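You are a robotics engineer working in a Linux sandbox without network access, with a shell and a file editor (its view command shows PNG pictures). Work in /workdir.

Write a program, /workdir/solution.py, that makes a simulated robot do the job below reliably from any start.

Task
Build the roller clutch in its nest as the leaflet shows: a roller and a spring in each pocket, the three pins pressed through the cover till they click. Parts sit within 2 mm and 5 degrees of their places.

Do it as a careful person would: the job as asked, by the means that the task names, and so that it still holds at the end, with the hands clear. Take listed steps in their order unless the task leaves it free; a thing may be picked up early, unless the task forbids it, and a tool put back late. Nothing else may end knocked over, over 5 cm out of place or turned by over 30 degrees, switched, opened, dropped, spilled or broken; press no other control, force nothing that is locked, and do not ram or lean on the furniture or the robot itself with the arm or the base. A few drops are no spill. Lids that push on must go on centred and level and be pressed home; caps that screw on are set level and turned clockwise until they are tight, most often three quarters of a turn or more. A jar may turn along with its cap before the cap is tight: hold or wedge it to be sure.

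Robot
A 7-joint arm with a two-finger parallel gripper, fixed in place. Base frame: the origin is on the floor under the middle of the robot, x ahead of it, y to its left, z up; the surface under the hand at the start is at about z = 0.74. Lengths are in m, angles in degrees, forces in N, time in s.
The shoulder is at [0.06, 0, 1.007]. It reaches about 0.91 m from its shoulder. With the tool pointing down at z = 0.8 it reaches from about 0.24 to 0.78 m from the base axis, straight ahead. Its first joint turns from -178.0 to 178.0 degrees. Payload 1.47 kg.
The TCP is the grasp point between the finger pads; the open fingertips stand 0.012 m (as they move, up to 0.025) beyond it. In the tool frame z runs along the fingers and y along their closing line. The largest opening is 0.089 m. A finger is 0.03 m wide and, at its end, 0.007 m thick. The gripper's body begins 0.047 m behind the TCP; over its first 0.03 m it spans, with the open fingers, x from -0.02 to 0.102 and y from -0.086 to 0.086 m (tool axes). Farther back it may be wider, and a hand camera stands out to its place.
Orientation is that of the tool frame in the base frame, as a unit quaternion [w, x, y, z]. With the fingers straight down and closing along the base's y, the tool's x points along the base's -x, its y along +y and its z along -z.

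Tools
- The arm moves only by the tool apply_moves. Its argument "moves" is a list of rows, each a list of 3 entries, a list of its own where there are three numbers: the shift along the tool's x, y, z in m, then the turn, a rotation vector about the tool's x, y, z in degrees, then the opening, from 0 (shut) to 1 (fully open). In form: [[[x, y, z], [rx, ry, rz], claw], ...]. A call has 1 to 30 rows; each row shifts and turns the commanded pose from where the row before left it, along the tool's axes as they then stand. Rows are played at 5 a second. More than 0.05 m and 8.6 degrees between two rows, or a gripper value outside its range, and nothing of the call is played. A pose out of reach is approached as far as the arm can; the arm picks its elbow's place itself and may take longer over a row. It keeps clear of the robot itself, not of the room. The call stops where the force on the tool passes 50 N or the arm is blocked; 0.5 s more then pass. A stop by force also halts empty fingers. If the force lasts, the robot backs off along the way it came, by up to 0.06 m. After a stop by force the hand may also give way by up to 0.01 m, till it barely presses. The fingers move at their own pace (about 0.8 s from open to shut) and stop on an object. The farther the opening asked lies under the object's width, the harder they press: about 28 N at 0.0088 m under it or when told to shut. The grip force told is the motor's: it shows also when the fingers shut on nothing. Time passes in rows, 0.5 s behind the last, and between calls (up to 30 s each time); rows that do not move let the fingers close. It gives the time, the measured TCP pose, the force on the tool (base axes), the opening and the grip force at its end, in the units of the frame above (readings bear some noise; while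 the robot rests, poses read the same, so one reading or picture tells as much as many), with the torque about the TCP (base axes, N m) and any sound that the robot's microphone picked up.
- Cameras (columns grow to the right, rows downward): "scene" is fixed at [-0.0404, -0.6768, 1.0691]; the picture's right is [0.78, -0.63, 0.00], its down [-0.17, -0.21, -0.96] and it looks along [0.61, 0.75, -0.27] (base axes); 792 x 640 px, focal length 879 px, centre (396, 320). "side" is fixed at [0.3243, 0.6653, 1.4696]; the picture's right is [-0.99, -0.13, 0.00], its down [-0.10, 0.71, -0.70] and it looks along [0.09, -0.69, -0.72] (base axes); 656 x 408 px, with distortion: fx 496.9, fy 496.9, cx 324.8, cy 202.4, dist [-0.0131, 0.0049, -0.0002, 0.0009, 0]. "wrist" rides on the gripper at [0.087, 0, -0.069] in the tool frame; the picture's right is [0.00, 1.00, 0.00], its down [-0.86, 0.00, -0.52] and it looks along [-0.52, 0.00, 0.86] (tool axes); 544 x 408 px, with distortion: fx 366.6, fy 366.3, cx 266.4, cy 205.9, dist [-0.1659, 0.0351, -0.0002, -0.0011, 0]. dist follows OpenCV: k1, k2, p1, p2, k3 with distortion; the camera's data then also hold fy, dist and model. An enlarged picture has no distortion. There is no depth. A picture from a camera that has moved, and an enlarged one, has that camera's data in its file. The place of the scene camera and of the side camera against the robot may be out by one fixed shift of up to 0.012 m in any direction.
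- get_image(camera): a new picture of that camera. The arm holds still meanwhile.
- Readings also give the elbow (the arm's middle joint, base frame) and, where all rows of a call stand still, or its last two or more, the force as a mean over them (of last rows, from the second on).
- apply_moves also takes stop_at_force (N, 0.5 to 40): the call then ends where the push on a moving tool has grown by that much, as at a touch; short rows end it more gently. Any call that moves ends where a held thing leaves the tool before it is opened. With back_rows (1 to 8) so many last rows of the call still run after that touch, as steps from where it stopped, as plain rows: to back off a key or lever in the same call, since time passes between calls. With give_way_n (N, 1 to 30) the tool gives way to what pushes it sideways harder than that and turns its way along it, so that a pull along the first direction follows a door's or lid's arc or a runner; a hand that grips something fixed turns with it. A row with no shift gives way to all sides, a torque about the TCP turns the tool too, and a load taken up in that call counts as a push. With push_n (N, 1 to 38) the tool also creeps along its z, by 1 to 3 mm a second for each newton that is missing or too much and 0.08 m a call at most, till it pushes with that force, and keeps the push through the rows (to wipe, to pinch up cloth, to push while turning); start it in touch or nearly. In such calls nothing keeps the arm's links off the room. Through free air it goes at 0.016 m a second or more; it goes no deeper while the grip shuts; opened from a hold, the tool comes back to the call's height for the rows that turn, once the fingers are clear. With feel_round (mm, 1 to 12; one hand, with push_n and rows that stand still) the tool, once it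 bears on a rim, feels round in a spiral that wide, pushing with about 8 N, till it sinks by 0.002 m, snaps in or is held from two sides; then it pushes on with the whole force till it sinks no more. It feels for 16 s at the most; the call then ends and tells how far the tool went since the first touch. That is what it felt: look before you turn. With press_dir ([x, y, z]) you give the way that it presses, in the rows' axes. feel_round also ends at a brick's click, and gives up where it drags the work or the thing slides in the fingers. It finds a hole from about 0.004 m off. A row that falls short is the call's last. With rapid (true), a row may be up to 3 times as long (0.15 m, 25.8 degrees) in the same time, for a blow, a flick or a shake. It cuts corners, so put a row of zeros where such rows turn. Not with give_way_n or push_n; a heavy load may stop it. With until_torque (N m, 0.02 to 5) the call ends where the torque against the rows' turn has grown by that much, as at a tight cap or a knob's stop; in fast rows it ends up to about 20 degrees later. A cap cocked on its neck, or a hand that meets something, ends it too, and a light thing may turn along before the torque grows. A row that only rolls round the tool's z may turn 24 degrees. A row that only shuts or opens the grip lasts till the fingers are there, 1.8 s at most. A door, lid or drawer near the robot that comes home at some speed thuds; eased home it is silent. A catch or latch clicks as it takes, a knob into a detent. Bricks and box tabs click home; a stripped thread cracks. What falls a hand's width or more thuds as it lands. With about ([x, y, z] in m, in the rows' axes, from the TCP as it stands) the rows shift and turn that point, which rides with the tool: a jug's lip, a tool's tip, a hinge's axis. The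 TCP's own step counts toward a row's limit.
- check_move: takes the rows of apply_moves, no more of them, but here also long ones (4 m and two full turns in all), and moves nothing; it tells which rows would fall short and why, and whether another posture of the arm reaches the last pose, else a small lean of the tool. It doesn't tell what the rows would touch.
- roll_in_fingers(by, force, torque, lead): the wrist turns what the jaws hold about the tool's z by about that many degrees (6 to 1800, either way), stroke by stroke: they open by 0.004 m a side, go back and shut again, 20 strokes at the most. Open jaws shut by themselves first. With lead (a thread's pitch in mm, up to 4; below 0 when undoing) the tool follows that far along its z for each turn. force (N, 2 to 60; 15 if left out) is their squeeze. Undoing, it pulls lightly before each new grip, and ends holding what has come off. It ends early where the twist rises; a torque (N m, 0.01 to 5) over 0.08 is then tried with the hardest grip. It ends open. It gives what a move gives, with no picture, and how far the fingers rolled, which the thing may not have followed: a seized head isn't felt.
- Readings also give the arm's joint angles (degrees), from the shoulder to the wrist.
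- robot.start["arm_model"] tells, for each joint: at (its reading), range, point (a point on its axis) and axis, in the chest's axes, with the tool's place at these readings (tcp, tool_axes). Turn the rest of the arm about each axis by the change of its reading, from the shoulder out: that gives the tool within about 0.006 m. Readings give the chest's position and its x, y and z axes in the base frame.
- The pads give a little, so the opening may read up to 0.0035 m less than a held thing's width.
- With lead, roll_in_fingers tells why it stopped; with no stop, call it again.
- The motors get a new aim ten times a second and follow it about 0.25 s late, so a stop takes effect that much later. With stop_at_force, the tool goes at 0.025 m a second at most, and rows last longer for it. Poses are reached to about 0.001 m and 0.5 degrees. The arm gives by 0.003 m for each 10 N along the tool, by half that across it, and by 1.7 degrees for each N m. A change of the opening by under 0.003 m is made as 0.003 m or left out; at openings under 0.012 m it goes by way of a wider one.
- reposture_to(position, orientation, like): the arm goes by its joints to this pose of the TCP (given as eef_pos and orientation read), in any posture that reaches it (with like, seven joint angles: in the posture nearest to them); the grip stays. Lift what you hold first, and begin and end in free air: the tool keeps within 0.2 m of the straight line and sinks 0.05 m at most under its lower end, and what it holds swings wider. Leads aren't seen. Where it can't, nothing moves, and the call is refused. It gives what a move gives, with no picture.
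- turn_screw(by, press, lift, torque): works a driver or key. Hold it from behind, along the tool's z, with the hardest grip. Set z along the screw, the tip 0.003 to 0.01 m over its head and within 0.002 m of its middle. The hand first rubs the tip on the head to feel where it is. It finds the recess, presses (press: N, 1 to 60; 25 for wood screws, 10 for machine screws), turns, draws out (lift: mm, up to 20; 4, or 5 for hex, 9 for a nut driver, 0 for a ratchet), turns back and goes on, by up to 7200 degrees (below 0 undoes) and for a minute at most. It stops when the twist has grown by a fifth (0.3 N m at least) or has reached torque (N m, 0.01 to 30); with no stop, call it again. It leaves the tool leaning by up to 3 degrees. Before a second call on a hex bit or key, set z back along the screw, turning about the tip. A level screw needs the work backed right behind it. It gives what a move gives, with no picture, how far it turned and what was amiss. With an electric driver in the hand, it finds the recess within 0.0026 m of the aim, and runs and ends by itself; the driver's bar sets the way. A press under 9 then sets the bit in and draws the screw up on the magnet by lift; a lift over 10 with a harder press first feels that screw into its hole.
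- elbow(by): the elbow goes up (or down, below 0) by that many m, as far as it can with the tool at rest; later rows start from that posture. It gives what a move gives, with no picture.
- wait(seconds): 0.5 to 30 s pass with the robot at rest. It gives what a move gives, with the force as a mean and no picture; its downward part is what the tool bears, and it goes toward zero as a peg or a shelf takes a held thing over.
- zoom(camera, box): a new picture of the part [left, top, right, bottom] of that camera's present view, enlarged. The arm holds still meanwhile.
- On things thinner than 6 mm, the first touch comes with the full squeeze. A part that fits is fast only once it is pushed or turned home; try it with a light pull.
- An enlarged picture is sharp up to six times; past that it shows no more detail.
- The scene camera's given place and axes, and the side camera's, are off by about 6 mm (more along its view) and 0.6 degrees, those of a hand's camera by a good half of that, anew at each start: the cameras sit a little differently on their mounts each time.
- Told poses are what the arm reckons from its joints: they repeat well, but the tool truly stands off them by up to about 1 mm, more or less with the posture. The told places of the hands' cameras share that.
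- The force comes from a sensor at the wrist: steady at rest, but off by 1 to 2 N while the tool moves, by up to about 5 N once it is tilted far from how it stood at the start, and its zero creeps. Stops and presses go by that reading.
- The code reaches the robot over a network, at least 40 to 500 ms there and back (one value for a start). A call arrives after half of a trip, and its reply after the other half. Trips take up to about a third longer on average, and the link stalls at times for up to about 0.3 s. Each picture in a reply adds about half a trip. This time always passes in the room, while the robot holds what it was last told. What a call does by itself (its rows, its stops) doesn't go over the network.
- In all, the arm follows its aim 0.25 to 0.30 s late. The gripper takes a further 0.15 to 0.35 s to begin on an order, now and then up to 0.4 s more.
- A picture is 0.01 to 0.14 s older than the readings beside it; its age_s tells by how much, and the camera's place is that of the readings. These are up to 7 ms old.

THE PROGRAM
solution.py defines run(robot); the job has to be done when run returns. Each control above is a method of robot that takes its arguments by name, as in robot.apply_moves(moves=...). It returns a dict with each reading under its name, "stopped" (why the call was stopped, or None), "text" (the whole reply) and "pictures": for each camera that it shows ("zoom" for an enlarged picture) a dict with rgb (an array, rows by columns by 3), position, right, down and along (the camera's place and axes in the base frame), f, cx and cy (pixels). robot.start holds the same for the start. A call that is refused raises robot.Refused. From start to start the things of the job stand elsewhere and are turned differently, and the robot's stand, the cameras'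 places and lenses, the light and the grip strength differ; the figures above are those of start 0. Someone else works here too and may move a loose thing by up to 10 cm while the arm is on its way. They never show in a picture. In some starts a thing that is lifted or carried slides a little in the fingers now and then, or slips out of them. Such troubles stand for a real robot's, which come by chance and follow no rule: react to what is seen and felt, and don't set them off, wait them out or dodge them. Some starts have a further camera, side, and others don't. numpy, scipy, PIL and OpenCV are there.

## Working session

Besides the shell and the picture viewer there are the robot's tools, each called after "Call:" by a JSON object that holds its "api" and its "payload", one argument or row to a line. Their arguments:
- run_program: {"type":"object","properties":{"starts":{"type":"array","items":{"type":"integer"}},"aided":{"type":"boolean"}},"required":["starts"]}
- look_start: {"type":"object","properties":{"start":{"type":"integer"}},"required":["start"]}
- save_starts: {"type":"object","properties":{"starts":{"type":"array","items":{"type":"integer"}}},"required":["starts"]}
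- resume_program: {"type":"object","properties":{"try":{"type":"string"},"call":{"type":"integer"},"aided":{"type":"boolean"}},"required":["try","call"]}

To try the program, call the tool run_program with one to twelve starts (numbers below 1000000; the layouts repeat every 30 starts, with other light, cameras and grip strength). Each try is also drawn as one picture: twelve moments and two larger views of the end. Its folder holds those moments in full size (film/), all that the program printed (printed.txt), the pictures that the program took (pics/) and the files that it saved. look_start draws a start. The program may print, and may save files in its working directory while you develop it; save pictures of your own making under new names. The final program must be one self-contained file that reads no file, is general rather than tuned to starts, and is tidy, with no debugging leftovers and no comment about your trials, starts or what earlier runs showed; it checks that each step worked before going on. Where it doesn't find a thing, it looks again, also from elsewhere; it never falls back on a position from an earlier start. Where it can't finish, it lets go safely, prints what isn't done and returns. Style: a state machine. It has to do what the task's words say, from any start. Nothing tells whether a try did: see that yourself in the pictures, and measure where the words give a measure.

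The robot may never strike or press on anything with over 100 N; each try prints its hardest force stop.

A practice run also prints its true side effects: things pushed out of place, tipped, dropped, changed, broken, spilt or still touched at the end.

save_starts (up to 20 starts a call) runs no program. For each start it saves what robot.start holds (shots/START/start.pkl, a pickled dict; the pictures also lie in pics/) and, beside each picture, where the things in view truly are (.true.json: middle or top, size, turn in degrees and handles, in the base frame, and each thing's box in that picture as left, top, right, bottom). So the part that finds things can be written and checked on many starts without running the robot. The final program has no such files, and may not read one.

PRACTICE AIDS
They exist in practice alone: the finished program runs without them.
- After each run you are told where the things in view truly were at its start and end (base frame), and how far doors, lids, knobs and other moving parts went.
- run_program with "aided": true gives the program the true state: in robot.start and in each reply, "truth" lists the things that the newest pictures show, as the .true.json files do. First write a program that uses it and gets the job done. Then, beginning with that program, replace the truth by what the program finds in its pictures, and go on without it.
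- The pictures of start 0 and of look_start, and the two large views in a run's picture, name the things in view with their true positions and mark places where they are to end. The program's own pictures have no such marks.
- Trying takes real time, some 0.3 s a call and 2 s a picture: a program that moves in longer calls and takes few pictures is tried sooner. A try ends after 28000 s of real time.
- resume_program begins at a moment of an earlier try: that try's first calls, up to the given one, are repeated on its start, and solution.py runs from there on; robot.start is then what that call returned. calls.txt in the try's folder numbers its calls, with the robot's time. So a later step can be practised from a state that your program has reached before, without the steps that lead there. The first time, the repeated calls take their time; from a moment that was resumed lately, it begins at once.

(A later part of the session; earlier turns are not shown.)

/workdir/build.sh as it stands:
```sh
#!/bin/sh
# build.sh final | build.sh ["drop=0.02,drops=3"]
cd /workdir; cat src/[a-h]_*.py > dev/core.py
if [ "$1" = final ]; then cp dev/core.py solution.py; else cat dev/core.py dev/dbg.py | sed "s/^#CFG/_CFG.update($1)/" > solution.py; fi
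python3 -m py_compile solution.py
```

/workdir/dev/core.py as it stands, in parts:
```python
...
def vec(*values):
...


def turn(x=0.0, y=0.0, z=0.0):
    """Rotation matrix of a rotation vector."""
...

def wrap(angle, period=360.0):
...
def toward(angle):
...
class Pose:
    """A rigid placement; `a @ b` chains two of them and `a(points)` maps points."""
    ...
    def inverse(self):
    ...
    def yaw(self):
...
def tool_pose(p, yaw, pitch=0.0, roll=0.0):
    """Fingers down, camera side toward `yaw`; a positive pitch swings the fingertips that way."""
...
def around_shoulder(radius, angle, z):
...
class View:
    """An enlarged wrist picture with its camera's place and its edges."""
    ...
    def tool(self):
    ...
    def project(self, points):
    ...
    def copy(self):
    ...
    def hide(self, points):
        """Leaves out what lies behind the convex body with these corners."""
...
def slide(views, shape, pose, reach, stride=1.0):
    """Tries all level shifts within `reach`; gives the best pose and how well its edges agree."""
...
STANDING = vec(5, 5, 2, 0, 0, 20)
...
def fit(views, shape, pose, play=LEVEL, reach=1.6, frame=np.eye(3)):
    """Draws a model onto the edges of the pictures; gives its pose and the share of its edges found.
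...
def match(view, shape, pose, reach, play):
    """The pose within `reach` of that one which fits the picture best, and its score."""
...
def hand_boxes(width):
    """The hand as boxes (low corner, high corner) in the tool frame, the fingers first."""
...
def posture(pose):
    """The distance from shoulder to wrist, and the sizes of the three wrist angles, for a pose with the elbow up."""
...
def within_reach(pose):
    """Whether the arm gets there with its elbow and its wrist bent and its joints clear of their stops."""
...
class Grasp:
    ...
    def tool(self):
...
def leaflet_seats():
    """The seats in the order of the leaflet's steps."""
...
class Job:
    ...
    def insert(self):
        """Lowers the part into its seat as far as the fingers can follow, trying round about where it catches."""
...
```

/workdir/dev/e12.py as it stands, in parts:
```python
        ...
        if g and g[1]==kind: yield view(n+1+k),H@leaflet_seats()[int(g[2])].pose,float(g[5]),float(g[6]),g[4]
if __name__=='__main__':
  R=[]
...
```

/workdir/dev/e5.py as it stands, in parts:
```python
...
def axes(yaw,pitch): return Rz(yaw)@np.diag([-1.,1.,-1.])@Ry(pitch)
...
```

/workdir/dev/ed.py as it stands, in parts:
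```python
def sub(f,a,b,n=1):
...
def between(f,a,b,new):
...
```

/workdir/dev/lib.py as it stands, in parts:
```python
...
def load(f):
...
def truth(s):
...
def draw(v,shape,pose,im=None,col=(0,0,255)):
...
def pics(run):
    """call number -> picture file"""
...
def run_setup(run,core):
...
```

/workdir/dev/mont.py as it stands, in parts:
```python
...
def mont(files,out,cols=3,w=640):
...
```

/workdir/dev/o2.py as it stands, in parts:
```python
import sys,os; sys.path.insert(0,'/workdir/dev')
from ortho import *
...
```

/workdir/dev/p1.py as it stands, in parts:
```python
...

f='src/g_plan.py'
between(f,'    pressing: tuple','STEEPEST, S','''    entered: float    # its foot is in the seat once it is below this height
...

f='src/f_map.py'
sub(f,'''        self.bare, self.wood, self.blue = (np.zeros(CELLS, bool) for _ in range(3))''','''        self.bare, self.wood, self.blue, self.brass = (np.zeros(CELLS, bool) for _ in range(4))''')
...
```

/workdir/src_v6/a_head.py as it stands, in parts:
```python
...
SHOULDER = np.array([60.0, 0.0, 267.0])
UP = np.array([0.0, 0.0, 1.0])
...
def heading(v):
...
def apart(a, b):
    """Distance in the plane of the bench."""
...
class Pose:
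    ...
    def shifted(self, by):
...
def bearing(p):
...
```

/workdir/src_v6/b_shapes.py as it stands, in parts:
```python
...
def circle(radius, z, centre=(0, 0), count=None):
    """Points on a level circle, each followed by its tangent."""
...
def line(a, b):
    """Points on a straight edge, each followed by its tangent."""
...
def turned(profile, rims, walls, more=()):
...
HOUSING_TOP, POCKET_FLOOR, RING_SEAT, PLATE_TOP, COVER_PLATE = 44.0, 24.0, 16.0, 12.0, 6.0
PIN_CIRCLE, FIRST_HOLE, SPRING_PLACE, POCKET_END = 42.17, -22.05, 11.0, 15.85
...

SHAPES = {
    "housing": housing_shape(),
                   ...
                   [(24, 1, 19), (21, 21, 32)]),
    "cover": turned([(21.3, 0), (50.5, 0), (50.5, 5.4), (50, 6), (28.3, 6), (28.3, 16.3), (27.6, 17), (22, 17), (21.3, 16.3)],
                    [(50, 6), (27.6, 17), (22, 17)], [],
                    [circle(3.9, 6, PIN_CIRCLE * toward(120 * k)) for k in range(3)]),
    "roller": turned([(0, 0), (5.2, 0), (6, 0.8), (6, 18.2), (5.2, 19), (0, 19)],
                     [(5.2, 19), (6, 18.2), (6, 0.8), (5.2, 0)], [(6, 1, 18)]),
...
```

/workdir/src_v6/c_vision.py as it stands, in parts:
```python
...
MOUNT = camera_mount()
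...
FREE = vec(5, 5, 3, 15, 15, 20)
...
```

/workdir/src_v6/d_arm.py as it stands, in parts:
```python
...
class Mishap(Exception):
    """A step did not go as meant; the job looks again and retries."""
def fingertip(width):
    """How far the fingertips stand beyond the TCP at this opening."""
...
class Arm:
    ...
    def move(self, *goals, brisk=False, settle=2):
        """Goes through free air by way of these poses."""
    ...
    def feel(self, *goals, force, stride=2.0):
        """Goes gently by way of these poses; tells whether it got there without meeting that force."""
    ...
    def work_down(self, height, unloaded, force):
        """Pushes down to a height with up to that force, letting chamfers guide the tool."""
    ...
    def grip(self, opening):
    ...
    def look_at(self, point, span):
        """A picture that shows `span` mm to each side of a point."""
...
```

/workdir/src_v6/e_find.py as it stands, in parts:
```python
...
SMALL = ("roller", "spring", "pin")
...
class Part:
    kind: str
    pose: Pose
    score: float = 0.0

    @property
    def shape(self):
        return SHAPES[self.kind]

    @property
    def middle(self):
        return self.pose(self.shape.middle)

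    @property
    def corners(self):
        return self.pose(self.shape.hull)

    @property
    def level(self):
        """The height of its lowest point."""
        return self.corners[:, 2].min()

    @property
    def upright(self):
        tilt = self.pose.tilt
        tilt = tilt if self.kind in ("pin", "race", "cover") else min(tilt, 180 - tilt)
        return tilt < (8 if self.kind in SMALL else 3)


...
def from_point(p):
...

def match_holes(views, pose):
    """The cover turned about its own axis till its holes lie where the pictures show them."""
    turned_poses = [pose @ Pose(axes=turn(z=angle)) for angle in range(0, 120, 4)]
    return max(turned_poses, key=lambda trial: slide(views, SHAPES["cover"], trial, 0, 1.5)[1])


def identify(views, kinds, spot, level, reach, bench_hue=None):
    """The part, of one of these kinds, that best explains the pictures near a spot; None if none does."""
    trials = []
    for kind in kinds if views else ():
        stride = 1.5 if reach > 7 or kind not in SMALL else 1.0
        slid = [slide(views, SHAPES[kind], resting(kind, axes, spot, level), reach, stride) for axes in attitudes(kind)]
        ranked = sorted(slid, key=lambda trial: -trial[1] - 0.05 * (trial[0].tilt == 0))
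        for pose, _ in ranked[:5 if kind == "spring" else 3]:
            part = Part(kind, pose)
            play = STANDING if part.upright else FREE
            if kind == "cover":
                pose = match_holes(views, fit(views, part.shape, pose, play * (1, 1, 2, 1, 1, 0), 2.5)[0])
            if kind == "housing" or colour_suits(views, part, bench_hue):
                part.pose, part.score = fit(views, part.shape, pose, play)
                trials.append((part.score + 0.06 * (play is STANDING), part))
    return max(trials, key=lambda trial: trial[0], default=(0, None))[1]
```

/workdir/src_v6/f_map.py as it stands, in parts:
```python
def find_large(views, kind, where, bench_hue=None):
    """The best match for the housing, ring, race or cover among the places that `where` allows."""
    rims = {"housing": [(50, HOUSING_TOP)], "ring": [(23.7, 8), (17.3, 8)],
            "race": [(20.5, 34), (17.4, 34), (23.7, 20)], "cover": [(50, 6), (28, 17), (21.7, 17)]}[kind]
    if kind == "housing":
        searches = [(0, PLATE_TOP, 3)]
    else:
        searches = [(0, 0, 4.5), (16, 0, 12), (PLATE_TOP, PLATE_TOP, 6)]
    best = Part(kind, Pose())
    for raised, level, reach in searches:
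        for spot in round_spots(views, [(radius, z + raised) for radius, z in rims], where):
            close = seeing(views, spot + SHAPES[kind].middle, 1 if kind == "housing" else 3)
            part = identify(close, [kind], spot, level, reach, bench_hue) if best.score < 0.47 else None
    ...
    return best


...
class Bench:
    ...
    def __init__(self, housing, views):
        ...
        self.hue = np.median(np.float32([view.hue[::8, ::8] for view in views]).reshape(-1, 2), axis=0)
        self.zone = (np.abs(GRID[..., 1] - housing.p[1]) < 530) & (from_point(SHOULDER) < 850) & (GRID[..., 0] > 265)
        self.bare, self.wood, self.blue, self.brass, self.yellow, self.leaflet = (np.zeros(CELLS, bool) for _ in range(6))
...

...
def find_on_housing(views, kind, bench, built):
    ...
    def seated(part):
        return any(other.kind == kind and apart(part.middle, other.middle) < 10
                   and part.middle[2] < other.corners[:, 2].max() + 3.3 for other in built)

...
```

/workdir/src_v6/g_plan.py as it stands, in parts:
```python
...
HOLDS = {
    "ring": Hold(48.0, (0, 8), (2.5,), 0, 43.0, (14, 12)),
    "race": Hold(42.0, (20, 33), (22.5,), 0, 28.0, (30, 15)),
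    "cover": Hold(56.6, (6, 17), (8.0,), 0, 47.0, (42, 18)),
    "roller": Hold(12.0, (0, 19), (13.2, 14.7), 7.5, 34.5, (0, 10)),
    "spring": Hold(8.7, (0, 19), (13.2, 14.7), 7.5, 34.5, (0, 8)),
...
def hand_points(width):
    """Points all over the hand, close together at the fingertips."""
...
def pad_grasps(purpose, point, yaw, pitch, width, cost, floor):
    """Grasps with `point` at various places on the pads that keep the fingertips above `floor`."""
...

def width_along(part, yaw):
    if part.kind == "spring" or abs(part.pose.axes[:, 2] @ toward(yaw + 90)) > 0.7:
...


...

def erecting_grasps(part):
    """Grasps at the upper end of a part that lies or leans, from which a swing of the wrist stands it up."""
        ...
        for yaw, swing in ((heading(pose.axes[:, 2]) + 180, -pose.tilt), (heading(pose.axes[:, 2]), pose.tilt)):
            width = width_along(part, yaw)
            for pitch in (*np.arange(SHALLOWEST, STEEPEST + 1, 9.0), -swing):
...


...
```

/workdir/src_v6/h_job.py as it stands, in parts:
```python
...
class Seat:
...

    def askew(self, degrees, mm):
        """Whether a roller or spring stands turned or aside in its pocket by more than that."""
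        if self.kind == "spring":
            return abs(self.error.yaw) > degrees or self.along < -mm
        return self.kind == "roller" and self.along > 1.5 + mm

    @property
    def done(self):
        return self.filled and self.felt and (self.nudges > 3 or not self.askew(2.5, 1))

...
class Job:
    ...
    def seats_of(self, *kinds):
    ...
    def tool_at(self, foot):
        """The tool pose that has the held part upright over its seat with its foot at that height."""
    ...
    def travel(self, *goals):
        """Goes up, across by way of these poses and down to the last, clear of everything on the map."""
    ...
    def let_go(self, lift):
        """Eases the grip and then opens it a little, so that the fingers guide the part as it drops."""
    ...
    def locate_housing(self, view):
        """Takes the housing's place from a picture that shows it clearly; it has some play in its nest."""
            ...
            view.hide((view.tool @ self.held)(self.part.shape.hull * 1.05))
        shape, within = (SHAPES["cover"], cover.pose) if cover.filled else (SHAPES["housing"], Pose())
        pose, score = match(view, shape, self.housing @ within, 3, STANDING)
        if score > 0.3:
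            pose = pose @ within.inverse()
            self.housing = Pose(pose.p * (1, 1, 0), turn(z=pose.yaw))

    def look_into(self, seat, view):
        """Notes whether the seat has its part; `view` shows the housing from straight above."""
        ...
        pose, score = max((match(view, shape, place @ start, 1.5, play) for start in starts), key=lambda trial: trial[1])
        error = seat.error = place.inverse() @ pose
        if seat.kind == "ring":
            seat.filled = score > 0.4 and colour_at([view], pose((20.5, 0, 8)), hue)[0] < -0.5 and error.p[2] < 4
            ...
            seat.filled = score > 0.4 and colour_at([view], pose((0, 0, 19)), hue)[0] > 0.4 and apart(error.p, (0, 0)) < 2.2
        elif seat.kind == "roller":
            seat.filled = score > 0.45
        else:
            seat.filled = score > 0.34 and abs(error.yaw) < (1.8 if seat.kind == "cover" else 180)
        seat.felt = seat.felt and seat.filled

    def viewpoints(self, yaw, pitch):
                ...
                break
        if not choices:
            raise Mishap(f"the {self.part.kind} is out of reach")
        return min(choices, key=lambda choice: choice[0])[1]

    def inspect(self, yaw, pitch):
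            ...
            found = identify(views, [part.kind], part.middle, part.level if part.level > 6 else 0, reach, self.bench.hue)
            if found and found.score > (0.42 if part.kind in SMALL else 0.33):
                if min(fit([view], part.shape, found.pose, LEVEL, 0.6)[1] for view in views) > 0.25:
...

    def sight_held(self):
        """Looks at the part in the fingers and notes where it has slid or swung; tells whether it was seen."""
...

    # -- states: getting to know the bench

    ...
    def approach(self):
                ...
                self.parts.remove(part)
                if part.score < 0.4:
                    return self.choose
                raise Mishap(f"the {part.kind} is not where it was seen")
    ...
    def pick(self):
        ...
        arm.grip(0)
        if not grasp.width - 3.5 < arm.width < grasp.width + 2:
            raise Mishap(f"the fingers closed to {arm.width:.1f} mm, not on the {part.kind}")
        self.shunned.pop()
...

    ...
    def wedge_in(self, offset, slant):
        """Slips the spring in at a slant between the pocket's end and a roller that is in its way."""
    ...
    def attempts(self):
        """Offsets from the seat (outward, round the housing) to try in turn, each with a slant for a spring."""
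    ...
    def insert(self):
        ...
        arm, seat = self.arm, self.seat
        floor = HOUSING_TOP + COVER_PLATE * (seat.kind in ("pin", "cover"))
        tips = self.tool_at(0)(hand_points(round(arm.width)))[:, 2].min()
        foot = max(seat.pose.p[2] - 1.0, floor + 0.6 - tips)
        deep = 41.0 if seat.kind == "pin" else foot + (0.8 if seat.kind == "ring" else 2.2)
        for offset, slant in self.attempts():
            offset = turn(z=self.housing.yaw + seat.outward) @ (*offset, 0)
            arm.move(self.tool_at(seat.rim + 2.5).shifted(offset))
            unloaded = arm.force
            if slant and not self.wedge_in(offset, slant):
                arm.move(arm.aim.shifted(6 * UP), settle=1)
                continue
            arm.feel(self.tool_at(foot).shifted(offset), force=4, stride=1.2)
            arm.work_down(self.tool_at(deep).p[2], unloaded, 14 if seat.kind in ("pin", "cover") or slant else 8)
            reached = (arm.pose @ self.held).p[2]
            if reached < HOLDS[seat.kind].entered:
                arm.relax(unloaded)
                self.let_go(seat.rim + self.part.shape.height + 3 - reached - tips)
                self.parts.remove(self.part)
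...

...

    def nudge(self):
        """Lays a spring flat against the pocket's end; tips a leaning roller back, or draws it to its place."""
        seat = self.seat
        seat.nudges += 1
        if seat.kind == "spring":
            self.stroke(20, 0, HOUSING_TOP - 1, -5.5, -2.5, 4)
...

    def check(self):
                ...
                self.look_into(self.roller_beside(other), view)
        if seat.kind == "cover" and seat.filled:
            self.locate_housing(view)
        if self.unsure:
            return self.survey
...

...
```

```bash
cd /workdir && cat > /tmp/e.py <<'EOF'
import sys; sys.path.insert(0,'/workdir/dev')
from ed import *
between('src/b_shapes.py','    "cover": turned(','    "roller": turned(','''    "cover": turned(COVER_PROFILE, [(50, 6), (27.6, 17), (22, 17)], [], COVER_HOLES),
    "cover holes": turned(COVER_PROFILE, [], [], COVER_HOLES),
''')
sub('src/b_shapes.py','SHAPES = {','''COVER_PROFILE = [(21.3, 0), (50.5, 0), (50.5, 5.4), (50, 6), (28.3, 6), (28.3, 16.3), (27.6, 17), (22, 17), (21.3, 16.3)]
COVER_HOLES = [circle(3.9, COVER_PLATE, PIN_CIRCLE * toward(120 * k), 32) for k in range(3)]
SHAPES = {''')
between('src/e_find.py','def match_holes','def identify','''def match_holes(views, pose):
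    """The cover turned about its own axis till its holes lie where the pictures show them, and their score."""
    holes = SHAPES["cover holes"]
    turned_poses = [pose @ Pose(axes=turn(z=angle)) for angle in np.arange(-60, 60, 1.5)]
    ranked = sorted(turned_poses, key=lambda trial: -slide(views, holes, trial, 0, 1.0)[1])
    found, score = max((fit(views, holes, trial, vec(0.4, 0.4, 0, 0, 0, 10), 1.0, pose.axes) for trial in ranked[:4]),
                       key=lambda trial: trial[1])
    return pose @ Pose(axes=turn(z=(pose.inverse() @ found).yaw)), score


''')
sub('src/e_find.py','play * (1, 1, 2, 1, 1, 0), 2.5)[0])','play * (1, 1, 2, 1, 1, 0), 2.5)[0])[0]')
EOF
python3 /tmp/e.py && ./build.sh && cat > dev/e16.py <<'EOF'
import sys,re,glob; sys.path.insert(0,'/workdir/dev')
import core; from core import *; from lib import *; from mont import mont
ims=[]
for d in sorted(glob.glob('/workdir/runs/018*')+glob.glob('/workdir/runs/023*')):
    run=d.split('/')[-1]
    T,H,view=run_setup(run,core); P=pics(run); n=0; st=''
    out=[]
    for l in T.splitlines():
        g=re.match(r'   #(\d+).* w(\S+) F',l)
        if g: n=int(g[1]); w=float(g[2])
        g=re.match(r'(\w+) #(\d+) (\w*)',l)
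        if g: st,cur=g[1],g[3]
        g=re.match(r'  housing \[(.*?)\] yaw(\S+)',l)
        if g: H=Pose((*map(float,g[1].split()),0),turn(z=float(g[2])))
        g=re.match(r'  held exp\[(.*?)\]',l)
        seat=leaflet_seats()[14]
        if g and cur=='cover14' and st=='carry':
            v=view(n+1); v=View(load(P[n+1]),v.told.inverse()@v.camera,1000*vec(*load(P[n+1])['position'])-v.told.p)
            for box in hand_boxes(w)[:6]: v.hide(v.tool(list(product(*zip(*box)))))
            place=H@seat.pose; pose=Pose(v.tool([float(x) for x in g[1].split()]),place.axes)
            pose,s=fit([v],SHAPES['cover'],slide([v],SHAPES['cover'],pose,8,0.8)[0],vec(4,1,4,2,15,10),1.2,v.tool.axes)
            q,s2=match_holes([v],pose)
            out.append(f'held {wrap(pose.yaw-place.yaw):.1f}/{wrap(q.yaw-place.yaw):.1f} s{s:.2f}/{s2:.2f}')
            ims.append(draw(v,SHAPES['cover'],q))
        g=re.match(r'  seat cover14 (\d) .*true\[(.*?)\] y(\S+) t(\S+)',l)
        if g:
            v=view(n+1); place=H@seat.pose
            pose,s=match(v,SHAPES['cover'],place,1.5,STANDING); q,s2=match_holes([v],pose)
            out.append(f'seat {wrap(pose.yaw-place.yaw):.1f}/{wrap(q.yaw-place.yaw):.1f} s{s:.2f}/{s2:.2f} true{float(g[3])+38}')
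    print(run,*out,sep=' | ')
mont(ims[:16],'/workdir/pics/a.png',4,400)
EOF
python3 dev/e16.py
```

```text
018_start1
018_start11 | held 0.7/0.8 s0.43/0.44 | seat -0.1/1.7 s0.60/0.41 true1.0
018_start12 | held -0.4/-0.3 s0.55/0.43 | seat -0.5/-0.5 s0.62/0.47 true0.0
018_start14 | held -0.3/-0.3 s0.51/0.43 | seat -0.8/1.0 s0.58/0.39 true1.0
018_start15 | held -0.4/-0.4 s0.43/0.37 | seat -0.1/-0.1 s0.58/0.33 true1.0
018_start16 | held -1.5/-1.5 s0.47/0.48 | seat -0.8/-0.8 s0.58/0.37 true0.0
018_start17 | held -0.8/-1.2 s0.45/0.40 | seat -0.1/-2.2 s0.59/0.37 true-1.0
018_start18 | held -0.3/-0.4 s0.57/0.56 | seat -0.0/-1.8 s0.63/0.45 true-1.0
018_start19 | held 0.1/-1.1 s0.49/0.45 | seat -0.7/-0.7 s0.68/0.51 true0.0
018_start6 | held 0.8/0.6 s0.47/0.48 | seat 0.7/-1.2 s0.60/0.38 true0.0
023_start1 | held -0.5/-0.4 s0.52/0.45 | seat -0.5/-0.5 s0.60/0.38 true0.0
023_start15 | held 0.5/-1.2 s0.50/0.39 | seat 0.1/-2.0 s0.56/0.34 true-1.0
023_start20
023_start22
023_start23 | held 0.6/4.1 s0.47/0.58 | seat -0.2/4.8 s0.53/0.50 true4.0
023_start24
023_start25 | held -0.0/-0.1 s0.56/0.53 | seat 0.6/-1.2 s0.64/0.42 true0.0
023_start26 | held -0.1/-0.3 s0.52/0.52 | seat 0.1/-1.6 s0.62/0.45 true-1.0
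023_start27 | held 0.4/0.3 s0.51/0.50 | seat 0.8/-1.1 s0.60/0.40 true0.0
023_start29 | held 0.1/0.1 s0.56/0.48 | seat 0.7/-1.0 s0.63/0.45 true0.0
```

```bash
cd /workdir && cat > dev/e17.py <<'EOF'
import sys,re,glob,pickle; sys.path.insert(0,'/workdir/dev')
import core; from core import *; from lib import *; from mont import mont
def cases():
  for d in sorted(glob.glob('/workdir/runs/018*')+glob.glob('/workdir/runs/023*')):
    run=d.split('/')[-1]
    T,H,view=run_setup(run,core); P=pics(run); n=0; st=''; held=None
    for l in T.splitlines():
        g=re.match(r'   #(\d+).* w(\S+) F',l)
        if g: n=int(g[1]); w=float(g[2])
        g=re.match(r'(\w+) #(\d+) (\w*)',l)
        if g: st,cur=g[1],g[3]
        g=re.match(r'  housing \[(.*?)\] yaw(\S+)',l)
        if g: H=Pose((*map(float,g[1].split()),0),turn(z=float(g[2])))
        g=re.match(r'  held exp\[(.*?)\]',l)
        seat=leaflet_seats()[14]
        if g and cur=='cover14' and st=='carry':
            v=view(n+1); v=View(load(P[n+1]),v.told.inverse()@v.camera,1000*vec(*load(P[n+1])['position'])-v.told.p)
            for box in hand_boxes(w)[:6]: v.hide(v.tool(list(product(*zip(*box)))))
            place=H@seat.pose; pose=Pose(v.tool([float(x) for x in g[1].split()]),place.axes)
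            pose,s=fit([v],SHAPES['cover'],slide([v],SHAPES['cover'],pose,8,0.8)[0],vec(4,1,4,2,15,10),1.2,v.tool.axes)
            held=v,pose,place
        g=re.match(r'  seat cover14 (\d) .*true\[(.*?)\] y(\S+) t(\S+)',l)
        if g and held:
            v=view(n+1); place=H@seat.pose
            pose,s=match(v,SHAPES['cover'],place,1.5,STANDING)
            yield run,held,(v,pose,place),float(g[3])+38,H.yaw; held=None
if __name__=='__main__':
    ims=[]
    for run,a,b,t,hy in list(cases())[::3]:
        for v,pose,place in (a,b):
            for k in range(3):
                g=np.dstack([*np.meshgrid(np.linspace(-8,8,160),np.linspace(-8,8,160)),np.full((160,160),6.)])+(42.17,0,0)
                px=v.project((Pose(pose.p,pose.axes@turn(z=120*k+place.yaw-pose.yaw)))(g)).astype(np.float32)
                im=cv2.remap(v.rgb[...,::-1].copy(),px,None,cv2.INTER_CUBIC); im=cv2.convertScaleAbs(im,alpha=1.4)
                for ang in range(0,360,20): cv2.circle(im,(int(80+39*np.cos(np.radians(ang))),int(80+39*np.sin(np.radians(ang)))),1,(0,0,255))
                cv2.putText(im,f'{run[4:]} {t}',(2,12),0,0.4,(0,255,255)); ims.append(im)
    mont(ims,'/workdir/pics/a.png',6,200)
EOF
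python3 dev/e17.py
```

```text
(no output)
```

View /workdir/pics/a.png

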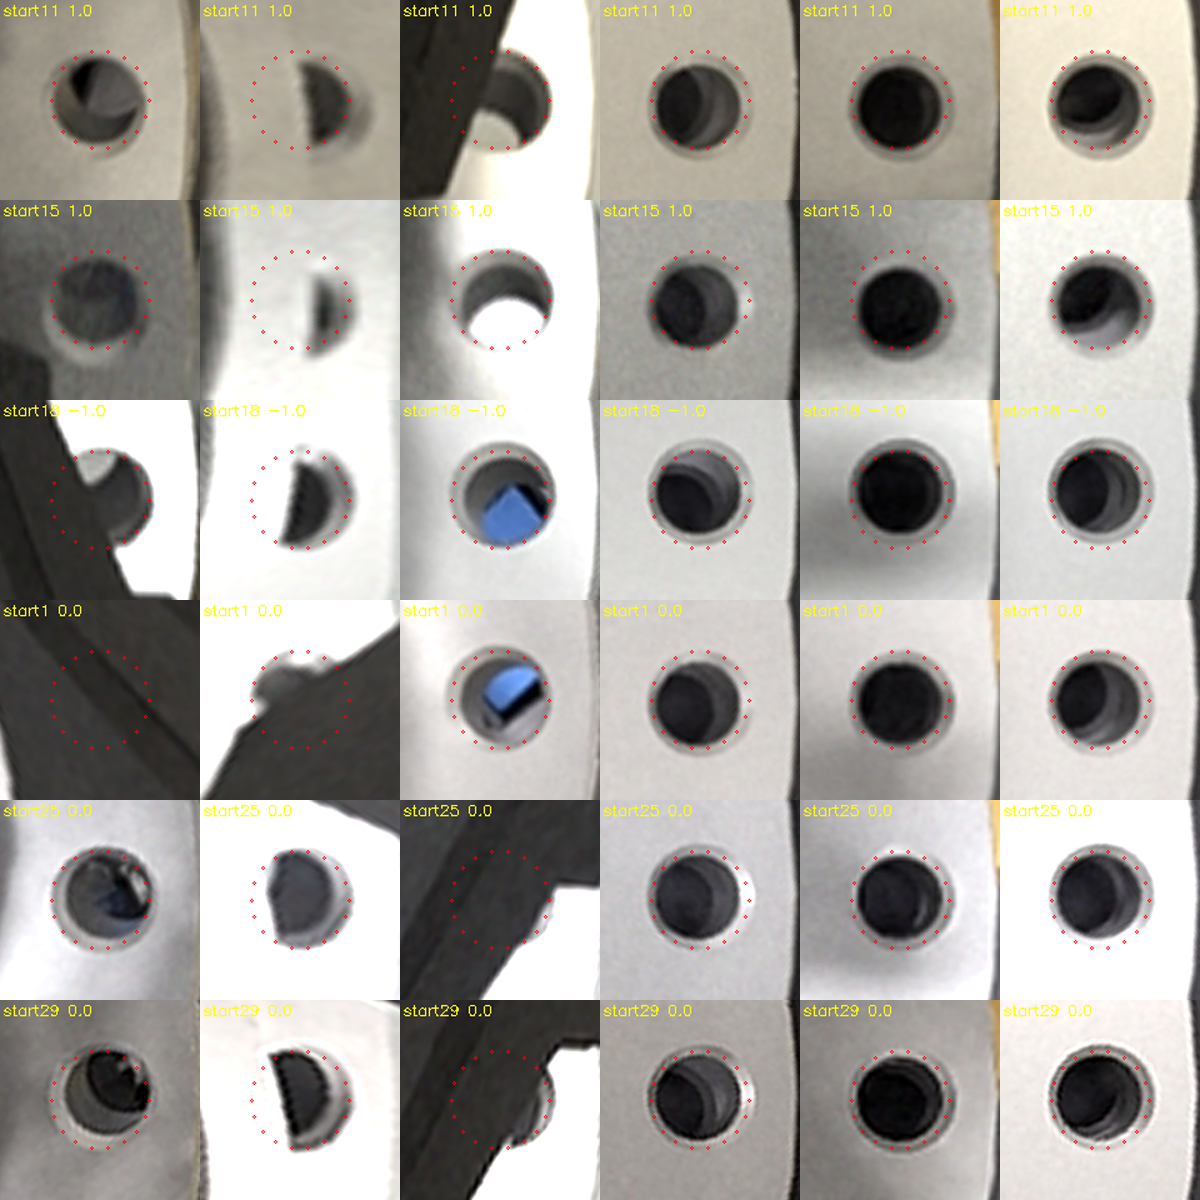

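```bash
cd /workdir && cat > /tmp/e.py <<'EOF'
import sys; sys.path.insert(0,'/workdir/dev')
from ed import *
between('src/b_shapes.py','COVER_PROFILE =','SHAPES = {','''COVER_PROFILE = [(21.3, 0), (50.5, 0), (50.5, 5.4), (50, 6), (47, 6), (47, 5), (37, 5), (37, 6), (28.3, 6), (28.3, 16.3),
                 (27.6, 17), (22, 17), (21.3, 16.3)]
COVER_HOLES = [circle(*rim, PIN_CIRCLE * toward(120 * k), count) for *rim, count in ((3.3, 5.1, 30), (4.15, 6, 15)) for k in range(3)]
''')
EOF
python3 /tmp/e.py && ./build.sh && cat > dev/e18.py <<'EOF'
from e17 import *
C=list(cases())
def shape(r1,z1,r2,n2):
    hs=[circle(r1,z1,PIN_CIRCLE*toward(120*k),30) for k in range(3)]+([circle(r2,6,PIN_CIRCLE*toward(120*k),n2) for k in range(3)] if n2 else [])
    return turned(COVER_PROFILE,[],[],hs)
for cfg in ((3.3,5.1,4.15,15),(3.3,5.1,4.15,0),(3.2,5.2,4.15,15),(3.4,5.2,4.2,15),(3.3,5.5,4.2,15)):
    SHAPES['cover holes']=shape(*cfg); R=[]
    for run,a,b,t,hy in C:
        r=[]
        for v,pose,place in (a,b):
            q,s=match_holes([v],pose); r+=[wrap(q.yaw-place.yaw),s]
        R.append(r+[t])
    R=np.array(R); print(cfg,R[:,[1,3]].mean(0),R[:,[1,3]].min(0),'held-seat',np.std(R[:,0]-R[:,2]).round(2),'seat-true',np.std(R[:,2]-R[:,4]).round(2),np.mean(R[:,2]-R[:,4]).round(2))
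    if cfg==(3.3,5.1,4.15,15): print(R.T)
EOF
cd dev && python3 e18.py
```

```text
(3.3, 5.1, 4.15, 15) [0.54 0.62] [0.45 0.55] held-seat 0.52 seat-true 0.3 -0.07
[[ 0.46  0.3  -0.01  0.37 -1.07 -0.8  -0.43 -0.63  0.42  0.01 -0.08  3.95 -0.03 -0.53 -0.08 -0.09]
 [ 0.45  0.57  0.52  0.54  0.55  0.55  0.54  0.6   0.53  0.55  0.5   0.59  0.5   0.59  0.5   0.54]
 [ 0.84  0.31  0.11  0.86  0.11 -1.24 -0.91  0.01 -0.29  0.43 -0.99  4.05 -0.31 -0.73 -0.18 -0.16]
 [ 0.62  0.63  0.63  0.62  0.61  0.65  0.66  0.57  0.66  0.63  0.62  0.55  0.65  0.63  0.65  0.57]
 [ 1.    0.    1.    1.    0.   -1.   -1.    0.    0.    0.   -1.    4.    0.   -1.    0.    0.  ]]
(3.3, 5.1, 4.15, 0) [0.51 0.77] [0.43 0.66] held-seat 0.5 seat-true 0.3 -0.07
(3.2, 5.2, 4.15, 15) [0.51 0.56] [0.4  0.45] held-seat 0.49 seat-true 0.3 -0.07
(3.4, 5.2, 4.2, 15) [0.55 0.64] [0.49 0.57] held-seat 0.52 seat-true 0.3 -0.07
(3.3, 5.5, 4.2, 15) [0.52 0.67] [0.44 0.62] held-seat 0.49 seat-true 0.3 -0.07
```

```bash
cd /workdir && cat > /tmp/t.py <<'EOF'
import sys; sys.path.insert(0,'/workdir/dev')
from core import *
np.set_printoptions(precision=0,suppress=True,linewidth=150)
for r in (220,250,281,310):
  for tw in (-33,57,-123):
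    print(r,tw,*[f"| p{p}: {np.array(posture(tool_pose(around_shoulder(r,-9,z),-9+tw,p)))} {int(within_reach(tool_pose(around_shoulder(r,-9,z),-9+tw,p)))}" for p in (0,-10,-20) for z in (38,98)])
EOF
python3 /tmp/t.py; grep -n -B8 -A3 "cannot be grasped" runs/023_start24/log.txt | cut -c1-200 | head -40; python3 - <<'EOF'
import sys; sys.path.insert(0,'/workdir/dev')
from lib import *
R=[]
for s in range(30):
    for k,p,y,t in truth(s): R.append((round(np.hypot(p[0]-60,p[1])),s,k,p.round()))
R.sort(key=lambda r:r[0]); print(R[:12]); print(R[-8:])
EOF
```

```text
220 -33 | p0: [145.   0.  28.  33.] 0 | p0: [164.   0.  48.  33.] 0 | p-10: [184.   8.  37.  23.] 0 | p-10: [201.   6.  54.  25.] 0 | p-20: [225.  12.  46.  16.] 1 | p-20: [239.  10.  60.  19.] 1
220 57 | p0: [145.   0.  28.  57.] 0 | p0: [164.   0.  48.  57.] 0 | p-10: [173.  14.  34.  40.] 0 | p-10: [190.  10.  52.  44.] 0 | p-20: [207.  21.  43.  29.] 0 | p-20: [220.  16.  58.  34.] 1
220 -123 | p0: [145.   0.  28. 123.] 0 | p0: [164.   0.  48. 123.] 0 | p-10: [126.  22.  24.  99.] 0 | p-10: [143.  13.  46. 107.] 0 | p-20: [124.  46.  25.  74.] 0 | p-20: [129.  26.  48.  89.] 0
250 -33 | p0: [175.   0.  25.  33.] 0 | p0: [191.   0.  43.  33.] 0 | p-10: [214.   9.  36.  23.] 0 | p-10: [229.   6.  51.  25.] 1 | p-20: [255.  12.  46.  17.] 1 | p-20: [267.  10.  59.  19.] 1
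250 57 | p0: [175.   0.  25.  57.] 0 | p0: [191.   0.  43.  57.] 0 | p-10: [203.  15.  33.  40.] 0 | p-10: [217.  10.  49.  44.] 1 | p-20: [236.  22.  43.  29.] 1 | p-20: [247.  17.  56.  34.] 1
250 -123 | p0: [175.   0.  25. 123.] 0 | p0: [191.   0.  43. 123.] 0 | p-10: [157.  25.  21.  98.] 0 | p-10: [170.  14.  40. 107.] 0 | p-20: [157.  52.  22.  70.] 0 | p-20: [157.  30.  40.  89.] 0
281 -33 | p0: [206.   0.  24.  33.] 0 | p0: [219.   0.  41.  33.] 1 | p-10: [245.   9.  36.  23.] 1 | p-10: [258.   6.  50.  25.] 1 | p-20: [285.  12.  47.  17.] 1 | p-20: [296.  10.  59.  20.] 1
281 57 | p0: [206.   0.  24.  57.] 0 | p0: [219.   0.  41.  57.] 1 | p-10: [234.  15.  33.  40.] 1 | p-10: [246.  11.  47.  44.] 1 | p-20: [266.  22.  43.  30.] 1 | p-20: [276.  18.  55.  35.] 1
281 -123 | p0: [206.   0.  24. 123.] 0 | p0: [219.   0.  41. 123.] 1 | p-10: [189.  26.  20.  97.] 0 | p-10: [198.  15.  36. 107.] 0 | p-20: [189.  55.  21.  68.] 0 | p-20: [186.  33.  36.  88.] 0
310 -33 | p0: [235.   0.  25.  33.] 1 | p0: [247.   0.  39.  33.] 1 | p-10: [273.   9.  36.  23.] 1 | p-10: [285.   7.  49.  25.] 1 | p-20: [314.  12.  48.  18.] 1 | p-20: [324.  10.  59.  20.] 1
310 57 | p0: [235.   0.  25.  57.] 1 | p0: [247.   0.  39.  57.] 1 | p-10: [262.  15.  34.  41.] 1 | p-10: [273.  11.  46.  45.] 1 | p-20: [294.  22.  44.  31.] 1 | p-20: [303.  18.  55.  35.] 1
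310 -123 | p0: [235.   0.  25. 123.] 1 | p0: [247.   0.  39. 123.] 1 | p-10: [218.  26.  20.  97.] 1 | p-10: [226.  16.  34. 106.] 1 | p-20: [218.  55.  21.  69.] 1 | p-20: [214.  34.  33.  87.] 0
268-  seat roller4 1 d[0.4 0.  0. ] y0.0 s0.81 true[ 1.3  0.1 -0.5] y-1 t0
269-  seat roller5 1 d[-0.6  0.6  0. ] y0.0 s0.80 true[-0.5 -0.4 -0.5] y37 t0
270-  seat roller6 1 d[-0.3  1.2  0. ] y0.0 s0.83 true[-1.3  0.8 -0.5] y34 t0
271-  seat roller7 1 d[0.5 0.4 0. ] y0.0 s0.79 true[-0.7  0.4 -0.5] y39 t0
272-approach #247 spring8
273-   #248 t370.5 apply_moves n16 {'rapid': True} p[336.3  35.7  53.2] e[-0.5 -0.1 -0.3] w26.5 F[0.4, -0.3, 0.3] J[-18, -16, 44, 166, -35, 32, 124] 
274-   #250 t372.8 apply_moves n7 {'rapid': True} p[352.5  -7.8  56.2] e[-0.6 -0.7 -0.3] w26.5 F[0.6, -0.3, 0.2] J[-26, -16, 41, 166, -43, 28, 121] 
275-  inspect spring [337.5 -44.6   9.8] y138 t0 s0.82 foot 0.3 moved [-0.2 -0.2 -0.2] true[337. -45.   9.] y-42.0 t0
276:!! approach Mishap('the spring cannot be grasped where it is')
277-recover #251 spring8
278-   #252 t375.1 apply_moves n3  p[352.5  -7.9  56.3] e[-0.3 -0.5 -0.1] w34.3 F[0.7, -0.4, 0.3] J[-26, -16, 41, 166, -43, 28, 121] 
279-   #253 t376.5 apply_moves n4  p[352.3  -7.3 149.9] e[-0.6  0.  -0.1] w34.3 F[0.5, -0.2, 0.3] J[-8, -36, 26, 164, -20, 46, 97] 
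--
514-  seat roller5 1 d[-0.4  0.6  0. ] y0.0 s0.80 true[-0.3 -0.2 -0.5] y37 t0
515-approach #507 spring12
516-   #508 t712.4 apply_moves n18 {'rapid': True} p[545.9  44.4  62.6] e[-0.  -0.2 -0.2] w25.5 F[0.1, -0.4, 0.0] J[-45, 19, 50, 140, 46, 5, -85] 
517-   #510 t714.7 apply_moves n7 {'rapid': True} p[581.3  74.5  95.4] e[ 0.5  0.1 -0.2] w25.5 F[0.0, -0.6, -0.1] J[-36, 17, 43, 134, 34, 10, -69] 
518-  inspect spring [614.5 103.8   9.9] y127 t0 s0.89 foot 0.4 moved [-0.7 -0.2  0.2] true[614. 104.   9.] y-53.0 t0
519-   #512 t718.5 apply_moves n11 {'rapid': True} p[662.6  27.6  53.2] e[-0.1 -0.7 -0.2] w25.5 F[0.5, 0.0, -0.1] J[-25, 66, 38, 55, -7, 87, -125] 
520-   #514 t720.9 apply_moves n7 {'rapid': True} p[644.   66.   81.7] e[ 0.6  0.5 -0.3] w25.5 F[0.5, -0.3, 0.0] J[-27, 58, 40, 67, -4, 83, -122] 
521-  inspect spring [614.5 104.    9.6] y127 t0 s0.76 foot 0.1 moved [-0.   0.2  0.1] true[614. 104.   9.] y-53.0 t0
522:!! approach Mishap('the spring cannot be grasped where it is')
523-recover #515 spring12
524-   #516 t723.3 apply_moves n3  p[644.   66.1  81.7] e[ 0.3  0.4 -0.2] w33.7 F[0.4, -0.2, 0.0] J[-27, 58, 40, 67, -4, 83, -122] 
525-   #517 t724.6 apply_moves n3  p[643.3  65.6 149.7] e[-0.4 -0.1 -0.3] w33.7 F[0.5, -0.2, -0.1] J[-27, 54, 41, 63, -3, 90, -120] 
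--
561-   #581 t787.0 apply_moves n6 {'rapid': True} p[ 513.8 -205.3  139.9] e[-0.1  0.  -0.3] w25.5 F[0.3, -0.6, 0.4] J[-53, 2, 28, 137, -2, 21, 1] 
562-   #583 t789.1 apply_moves n6 {'rapid': True} p[ 570.8 -208.2  165. ] e[0.8 0.2 0.2] w25.5 F[0.7, -0.3, 0.4] J[-43, 20, 23, 103, -9, 58, 78] 
563-  stray spring [ 540.  -220.7   46.4] y145 t88 s0.33
564-  parts cover [ 533.8 -392.2    8.6] y117 t0 s0.50 | spring [337.5 -44.2  10.4] y138 t0 s0.73 | spring [615.1 103.7   9.9] y128 t0 s0.72 | pin [ 629.5 -456.2   13. ] y-0 t0 s0.59 | pin [ 449.4 -49
565-approach #584 spring12
566-   #585 t796.4 apply_moves n10 {'rapid': True} p[327.5  36.   38.7] e[-1.1 -1.2 -1.1] w25.5 F[0.5, -0.5, 0.7] J[-34, -19, 64, 168, -27, 27, 122] 
567-   #587 t800.7 apply_moves n17 {'rapid': True} p[353.1  -7.1  56.4] e[ 0.3 -0.3 -0.5] w25.5 F[0.7, -0.7, 0.6] J[-34, -19, 50, 167, -36, 26, 116] 
568-  inspect spring [337.5 -44.4  10. ] y137 t0 s0.77 foot 0.5 moved [-0.  -0.2 -0.4] true[337. -45.   9.] y-42.0 t0
569:!! approach Mishap('the spring cannot be grasped where it is')
570-recover #588 spring12
571-   #589 t802.8 apply_moves n3  p[353.   -7.1  56.4] e[ 0.1 -0.2 -0.3] w33.7 F[0.7, -0.7, 0.6] J[-34, -19, 50, 167, -36, 26, 116] 
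572-   #590 t804.2 apply_moves n4  p[352.5  -6.5 150.2] e[-0.5  0.5  0.2] w33.7 F[0.7, -0.5, 0.6] J[-12, -37, 31, 164, -16, 45, 94] 
--
659-   #729 t953.8 apply_moves n6 {'rapid': True} p[ 513.  -205.   140.7] e[-0.7  0.3  0.5] w26.5 F[0.4, -0.5, 0.4] J[-57, 2, 33, 137, -2, 21, 1] 
[(281, 24, 'spring', array([337., -45.,   9.])), (301, 18, 'ring', array([357., -51.,   4.])), (313, 27, 'roller', array([368.,  53.,   9.])), (318, 17, 'roller', array([338., 154.,   9.])), (323, 17, 'race', array([376., -66.,  17.])), (324, 25, 'race', array([384., -16.,  17.])), (325, 22, 'spring', array([375.,  79.,   9.])), (326, 25, 'spring', array([364., 117.,   9.])), (328, 22, 'ring', array([ 304., -219.,    4.])), (330, 27, 'spring', array([357., 144.,   9.])), (332, 12, 'ring', array([390.,  36.,   4.])), (336, 0, 'spring', array([395.,  21.,   9.]))]
[(788, 12, 'spring', array([736., 405.,   9.])), (799, 29, 'spring', array([729., 437.,   9.])), (804, 11, 'spring', array([706., 478.,   9.])), (810, 7, 'roller', array([808., 311.,   9.])), (810, 13, 'roller', array([780., 370.,   9.])), (823, 26, 'roller', array([764., 427.,   9.])), (824, 10, 'spring', array([738., 469.,   9.])), (843, 28, 'spring', array([783., 433.,   9.]))]
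```

```bash
cd /workdir && cat > /tmp/e.py <<'EOF'
import sys; sys.path.insert(0,'/workdir/dev')
from ed import *
between('src/b_shapes.py','COVER_HOLES =','SHAPES = {','''COVER_HOLES = [circle(radius, z, PIN_CIRCLE * toward(angle), count)
               for (radius, z, count), angle in product(((3.35, 5.3, 30), (4.2, 6, 15)), (0, 120, 240))]
''')
sub('src/e_find.py','def match_holes(views, pose):','def match_holes(views, pose, span=60):')
sub('src/e_find.py','np.arange(-60, 60, 1.5)','np.arange(-span, span, 1.5)')
# finer directions for lying parts
sub('src/e_find.py','def find_large(','''def polished(views, part):
    """A part that lies or leans, refitted from several directions, since highlights on steel pass for edges."""
    starts = [Pose(part.middle, turn(z=angle)) @ part.pose.shifted(-part.middle) for angle in range(-12, 13, 3)]
    trials = [fit(views, part.shape, slide(views, part.shape, start, 2, 0.5)[0], FREE, 0.8) for start in starts]
    return Part(part.kind, *max(trials + [(part.pose, part.score)], key=lambda trial: trial[1]))


def find_large(''')
sub('src/f_map.py','''apart(part.middle, other.middle) < 10
                   and part.middle[2] < other.corners[:, 2].max() + 3.3 for other in built)''','''apart(part.middle, other.middle) < 10
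                   and part.level < other.corners[:, 2].max() - 1.5 for other in built)''')
sub('src/f_map.py','from_point(SHOULDER) < 850','from_point(SHOULDER) < 865')
between('src/g_plan.py','def width_along','def erecting_grasps','''def span_across(part, yaw):
    """The width of a part between the pads of a tool with that yaw, and the shift that centres them on it."""
    closing = toward(yaw + 90)
    if part.kind not in SMALL and abs(part.pose.axes[:, 2] @ closing) < 0.7:
        return HOLDS[part.kind].width, part.middle @ closing
    return float(np.ptp(part.corners @ closing)), ((part.corners @ closing).min() + (part.corners @ closing).max()) / 2


def shifting_grasps(part):
    """Grasps, leaning if need be, for taking a part elsewhere; pads that meet a small part askew turn it square."""
    hold, level, axis = HOLDS[part.kind], part.level, part.pose.axes[:, 2]
    lying = abs(part.pose.tilt - 90) < 15
    if part.upright:
        point, floor = part.middle + (part.shape.height / 2 - 3.5) * UP, level + 1.2 + hold.band[0] * (part.kind != "pin")
        square, period = part.pose.yaw, 90 if part.kind == "spring" else 15
    elif part.kind in SMALL or abs(part.pose.tilt - 90) < 30:
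        point, floor = part.pose((0, 0, np.mean(hold.band))), level + 1.2
        square, period = heading(axis), 90 if lying else 180
    else:
        return
    turns = range(0, 360, 15 if part.kind in SMALL and (part.upright or lying) else period)
    for skew, pitch in product(turns, (0, 10, 20, 30, 40, 50, -10, -20)):
        yaw = square + skew
        if pitch == 0 or abs(wrap(yaw - bearing(point))) < 100:
            width, centre = span_across(part, yaw)
            backward = part.kind != "roller" and toward(yaw) @ axis > 0.5
            cost = 3.2 + 0.02 * abs(pitch) + backward + (skew % period > 0) * (1 + abs(wrap(skew, 90)) / 60)
            middle = point + (centre - point @ toward(yaw + 90)) * toward(yaw + 90)
            yield from pad_grasps("shift", middle, yaw, pitch, width, cost, floor)


''')
sub('src/g_plan.py','width = width_along(part, yaw)','width = span_across(part, yaw)[0]')
sub('src/g_plan.py','and the shift that centres them on it.','and where its middle lies along their closing line.')
H='src/h_job.py'
between(H,'    def askew(','    @property\n    def done','''    def askew(self, degrees, mm):
        """Whether the part stands turned or aside in its place by more than that; the cover's holes allow a third of the turn."""
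        if self.kind == "spring":
            return abs(self.error.yaw) > degrees or self.along < -mm
        if self.kind == "cover":
            return abs(self.error.yaw) > degrees / 3
        return self.kind == "roller" and self.along > 1.5 + mm

''')
between(H,'        if score > 0.3:\n            pose = pose @ within','    def look_into','''        if score > 0.3:
            self.housing = Pose(pose.p * (1, 1, 0), self.housing.axes if cover.filled else turn(z=pose.yaw))

''')
sub(H,'''        shape, within = (SHAPES["cover"], cover.pose) if cover.filled else (SHAPES["housing"], Pose())
''','''        shape, within = (SHAPES["cover"], cover.pose @ Pose(axes=cover.error.axes)) if cover.filled else (SHAPES["housing"], Pose())
''')
sub(H,'''        error = seat.error = place.inverse() @ pose
''','''        if seat.kind == "cover":
            pose = match_holes([view], pose)[0]
        error = seat.error = place.inverse() @ pose
''')
sub(H,'''        elif seat.kind == "roller":
            seat.filled = score > 0.45
        else:
            seat.filled = score > 0.34 and abs(error.yaw) < (1.8 if seat.kind == "cover" else 180)
''','''        else:
            seat.filled = score > (0.45 if seat.kind == "roller" else 0.34)
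''')
sub(H,'''        if not choices:
            raise Mishap(f"the {self.part.kind} is out of reach")
        return min(choices, key=lambda choice: choice[0])[1]
''','''        return min(choices, key=lambda choice: choice[0], default=(0, []))[1]
''')
sub(H,'''            if found and found.score > (0.42 if''','''            found = polished(views, found) if found and not found.upright else found
            if found and found.score > (0.42 if''')
between(H,'    def sight_held','    # -- states: getting to know','''    def sight_held(self, pushed=False):
        """Looks at the part in the fingers and notes where it has slid, swung or been pushed up; tells whether it was seen."""
        shape, held = self.part.shape, self.held
        view = self.arm.look_at((self.arm.pose @ held)(shape.middle), shape.radius + 12)
        tool = view.tool.shifted(self.seen_high * (self.grasp.tool.axes[2] @ view.tool.axes.T))
        middle = held(shape.middle)
        if pushed:
            starts = [held.shifted(-way * UP) for way in range(13)]
        else:
            starts = [Pose(middle, turn(y=angle)) @ held.shifted(-middle) for angle in (0, -8, 8, -16, 16, -28, 28)]
        slid = [slide([view], shape, tool @ pose, 0.8 if pushed else 8, 0.8) for pose in starts]
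        pose = max(slid, key=lambda trial: trial[1] + 0.03 * (trial is slid[0]))[0]
        pose, score = fit([view], shape, pose, vec(4, 1, 4, 2, 15, 10), 1.2, tool.axes)
        if score < 0.3:
            return False
        if self.part.kind == "cover":
            matched, clearness = match_holes([view], pose, 20)
            pose = matched if clearness > 0.35 else pose
        seen, sight = tool.inverse() @ pose, held.p - MOUNT.p
        change = seen @ held.inverse()
        across = np.linalg.norm(np.cross(seen.p - held.p, sight)) / np.linalg.norm(sight)
        if across > 1.7 or np.linalg.norm(seen.p - held.p) > 3.5 or change.tilt > 3.5:
            self.held = seen
        elif self.part.kind == "cover":
            self.held = Pose(held.p, turn(z=change.yaw) @ held.axes)
        return True

''')
sub(H,'''                if part.score < 0.4:
                    return self.choose''','''                if part.score < 0.4 or self.mishaps:
                    return self.choose''')
sub(H,'''        if not grasp.width - 3.5 < arm.width < grasp.width + 2:
''','''        narrowest = 4 if grasp.purpose == "shift" and part.kind in SMALL else grasp.width - 3.5
        if not narrowest < arm.width < grasp.width + 2:
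''')
between(H,'        floor = HOUSING_TOP + COVER_PLATE * (seat.kind in ("pin", "cover"))','            if reached < HOLDS','''        floor = HOUSING_TOP + COVER_PLATE * (seat.kind in ("pin", "cover"))
        for offset, slant in self.attempts():
            offset = turn(z=self.housing.yaw + seat.outward) @ (*offset, 0)
            tips = self.tool_at(0)(hand_points(round(arm.width)))[:, 2].min()
            foot = max(seat.pose.p[2] - 1.0, floor + 0.6 - tips)
            deep = max(foot, 41.0) if seat.kind == "pin" else foot + (0.8 if seat.kind == "ring" else 2.2)
            arm.move(self.tool_at(seat.rim + 2.5).shifted(offset))
            unloaded = arm.force
            if slant and not self.wedge_in(offset, slant):
                arm.move(arm.aim.shifted(6 * UP), settle=1)
                continue
            arm.feel(self.tool_at(foot).shifted(offset), force=4, stride=1.2)
            arm.work_down(self.tool_at(deep).p[2], unloaded, 14 if slant else 10 if seat.kind in ("pin", "cover") else 8)
            if seat.kind in SMALL and (arm.force - unloaded)[2] > 6:
                self.sight_held(pushed=True)
            reached = (arm.pose @ self.held).p[2]
''')
sub(H,'''    def nudge(self):
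        """Lays a spring flat against the pocket's end; tips a leaning roller back, or draws it to its place."""
        seat = self.seat
        seat.nudges += 1
        if seat.kind == "spring":''','''    def turn_cover(self):
        """Takes the cover by its hub where it lies and turns its holes over the housing's."""
        arm, hold, error = self.arm, HOLDS["cover"], self.seat.error
        hub = (self.housing @ self.seat.pose @ error)((0, 0, hold.tips[0] + fingertip(hold.width)))
        grasp = tool_pose(hub, bearing(hub))
        arm.opening = hold.width + 10
        self.travel(grasp.shifted(25 * UP))
        if not arm.feel(grasp, force=4):
            raise Mishap("the fingers met something on their way down to the cover")
        arm.grip(0)
        arm.feel(tool_pose(hub, bearing(hub) - error.yaw), force=10)
        self.let_go(25)

    def nudge(self):
        """Turns the cover; lays a spring flat against the pocket's end; tips a leaning roller back, or draws it to its place."""
        seat = self.seat
        seat.nudges += 1
        if seat.kind == "cover":
            self.turn_cover()
        elif seat.kind == "spring":''')
sub(H,'''        if seat.kind == "cover" and seat.filled:
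            self.locate_housing(view)
''','''        if seat.kind == "pin" and not any(pin.filled for pin in alike):
            self.look_into(self.seats_of("cover")[0], view)
''')
EOF
python3 /tmp/e.py && ./build.sh && python3 dev/lint.py; grep -n "self.mishaps" src/h_job.py
```

```text
53:        self.mishaps = self.searches = self.approaches = self.surveys = self.seen_high = 0
63:                self.mishaps += 1
65:                state = self.recover if self.mishaps <= self.MOST_MISHAPS + 3 else None
346:            self.seat, self.vacated, self.mishaps, self.searches, self.approaches = seat, [], 0, 0, 0
569:        if arm.gripped and self.mishaps <= self.MOST_MISHAPS + 1:
575:        if self.mishaps > self.MOST_MISHAPS:Traceback (most recent call last):
  File "/tmp/e.py", line 9, in <module>
    sub('src/e_find.py','def find_large(','''def polished(views, part):
    ~~~^^^^^^^^^^^^^^^^^^^^^^^^^^^^^^^^^^^^^^^^^^^^^^^^^^^^^^^^^^^^^^^^
        """A part that lies or leans, refitted from several directions, since highlights on steel pass for edges."""
        ^^^^^^^^^^^^^^^^^^^^^^^^^^^^^^^^^^^^^^^^^^^^^^^^^^^^^^^^^^^^^^^^^^^^^^^^^^^^^^^^^^^^^^^^^^^^^^^^^^^^^^^^^^^^
    ...<4 lines>...
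    
    
    def find_large(''')
    ^^^^^^^^^^^^^^^^^^^
  File "/workdir/dev/ed.py", line 2, in sub
    f='/workdir/'+f; s=open(f).read(); assert a in s,(f,a); open(f,'w').write(s.replace(a,b) if n==0 else s.replace(a,b,n))
                                              ^^^^^^
AssertionError: ('/workdir/src/e_find.py', 'def find_large(')
```

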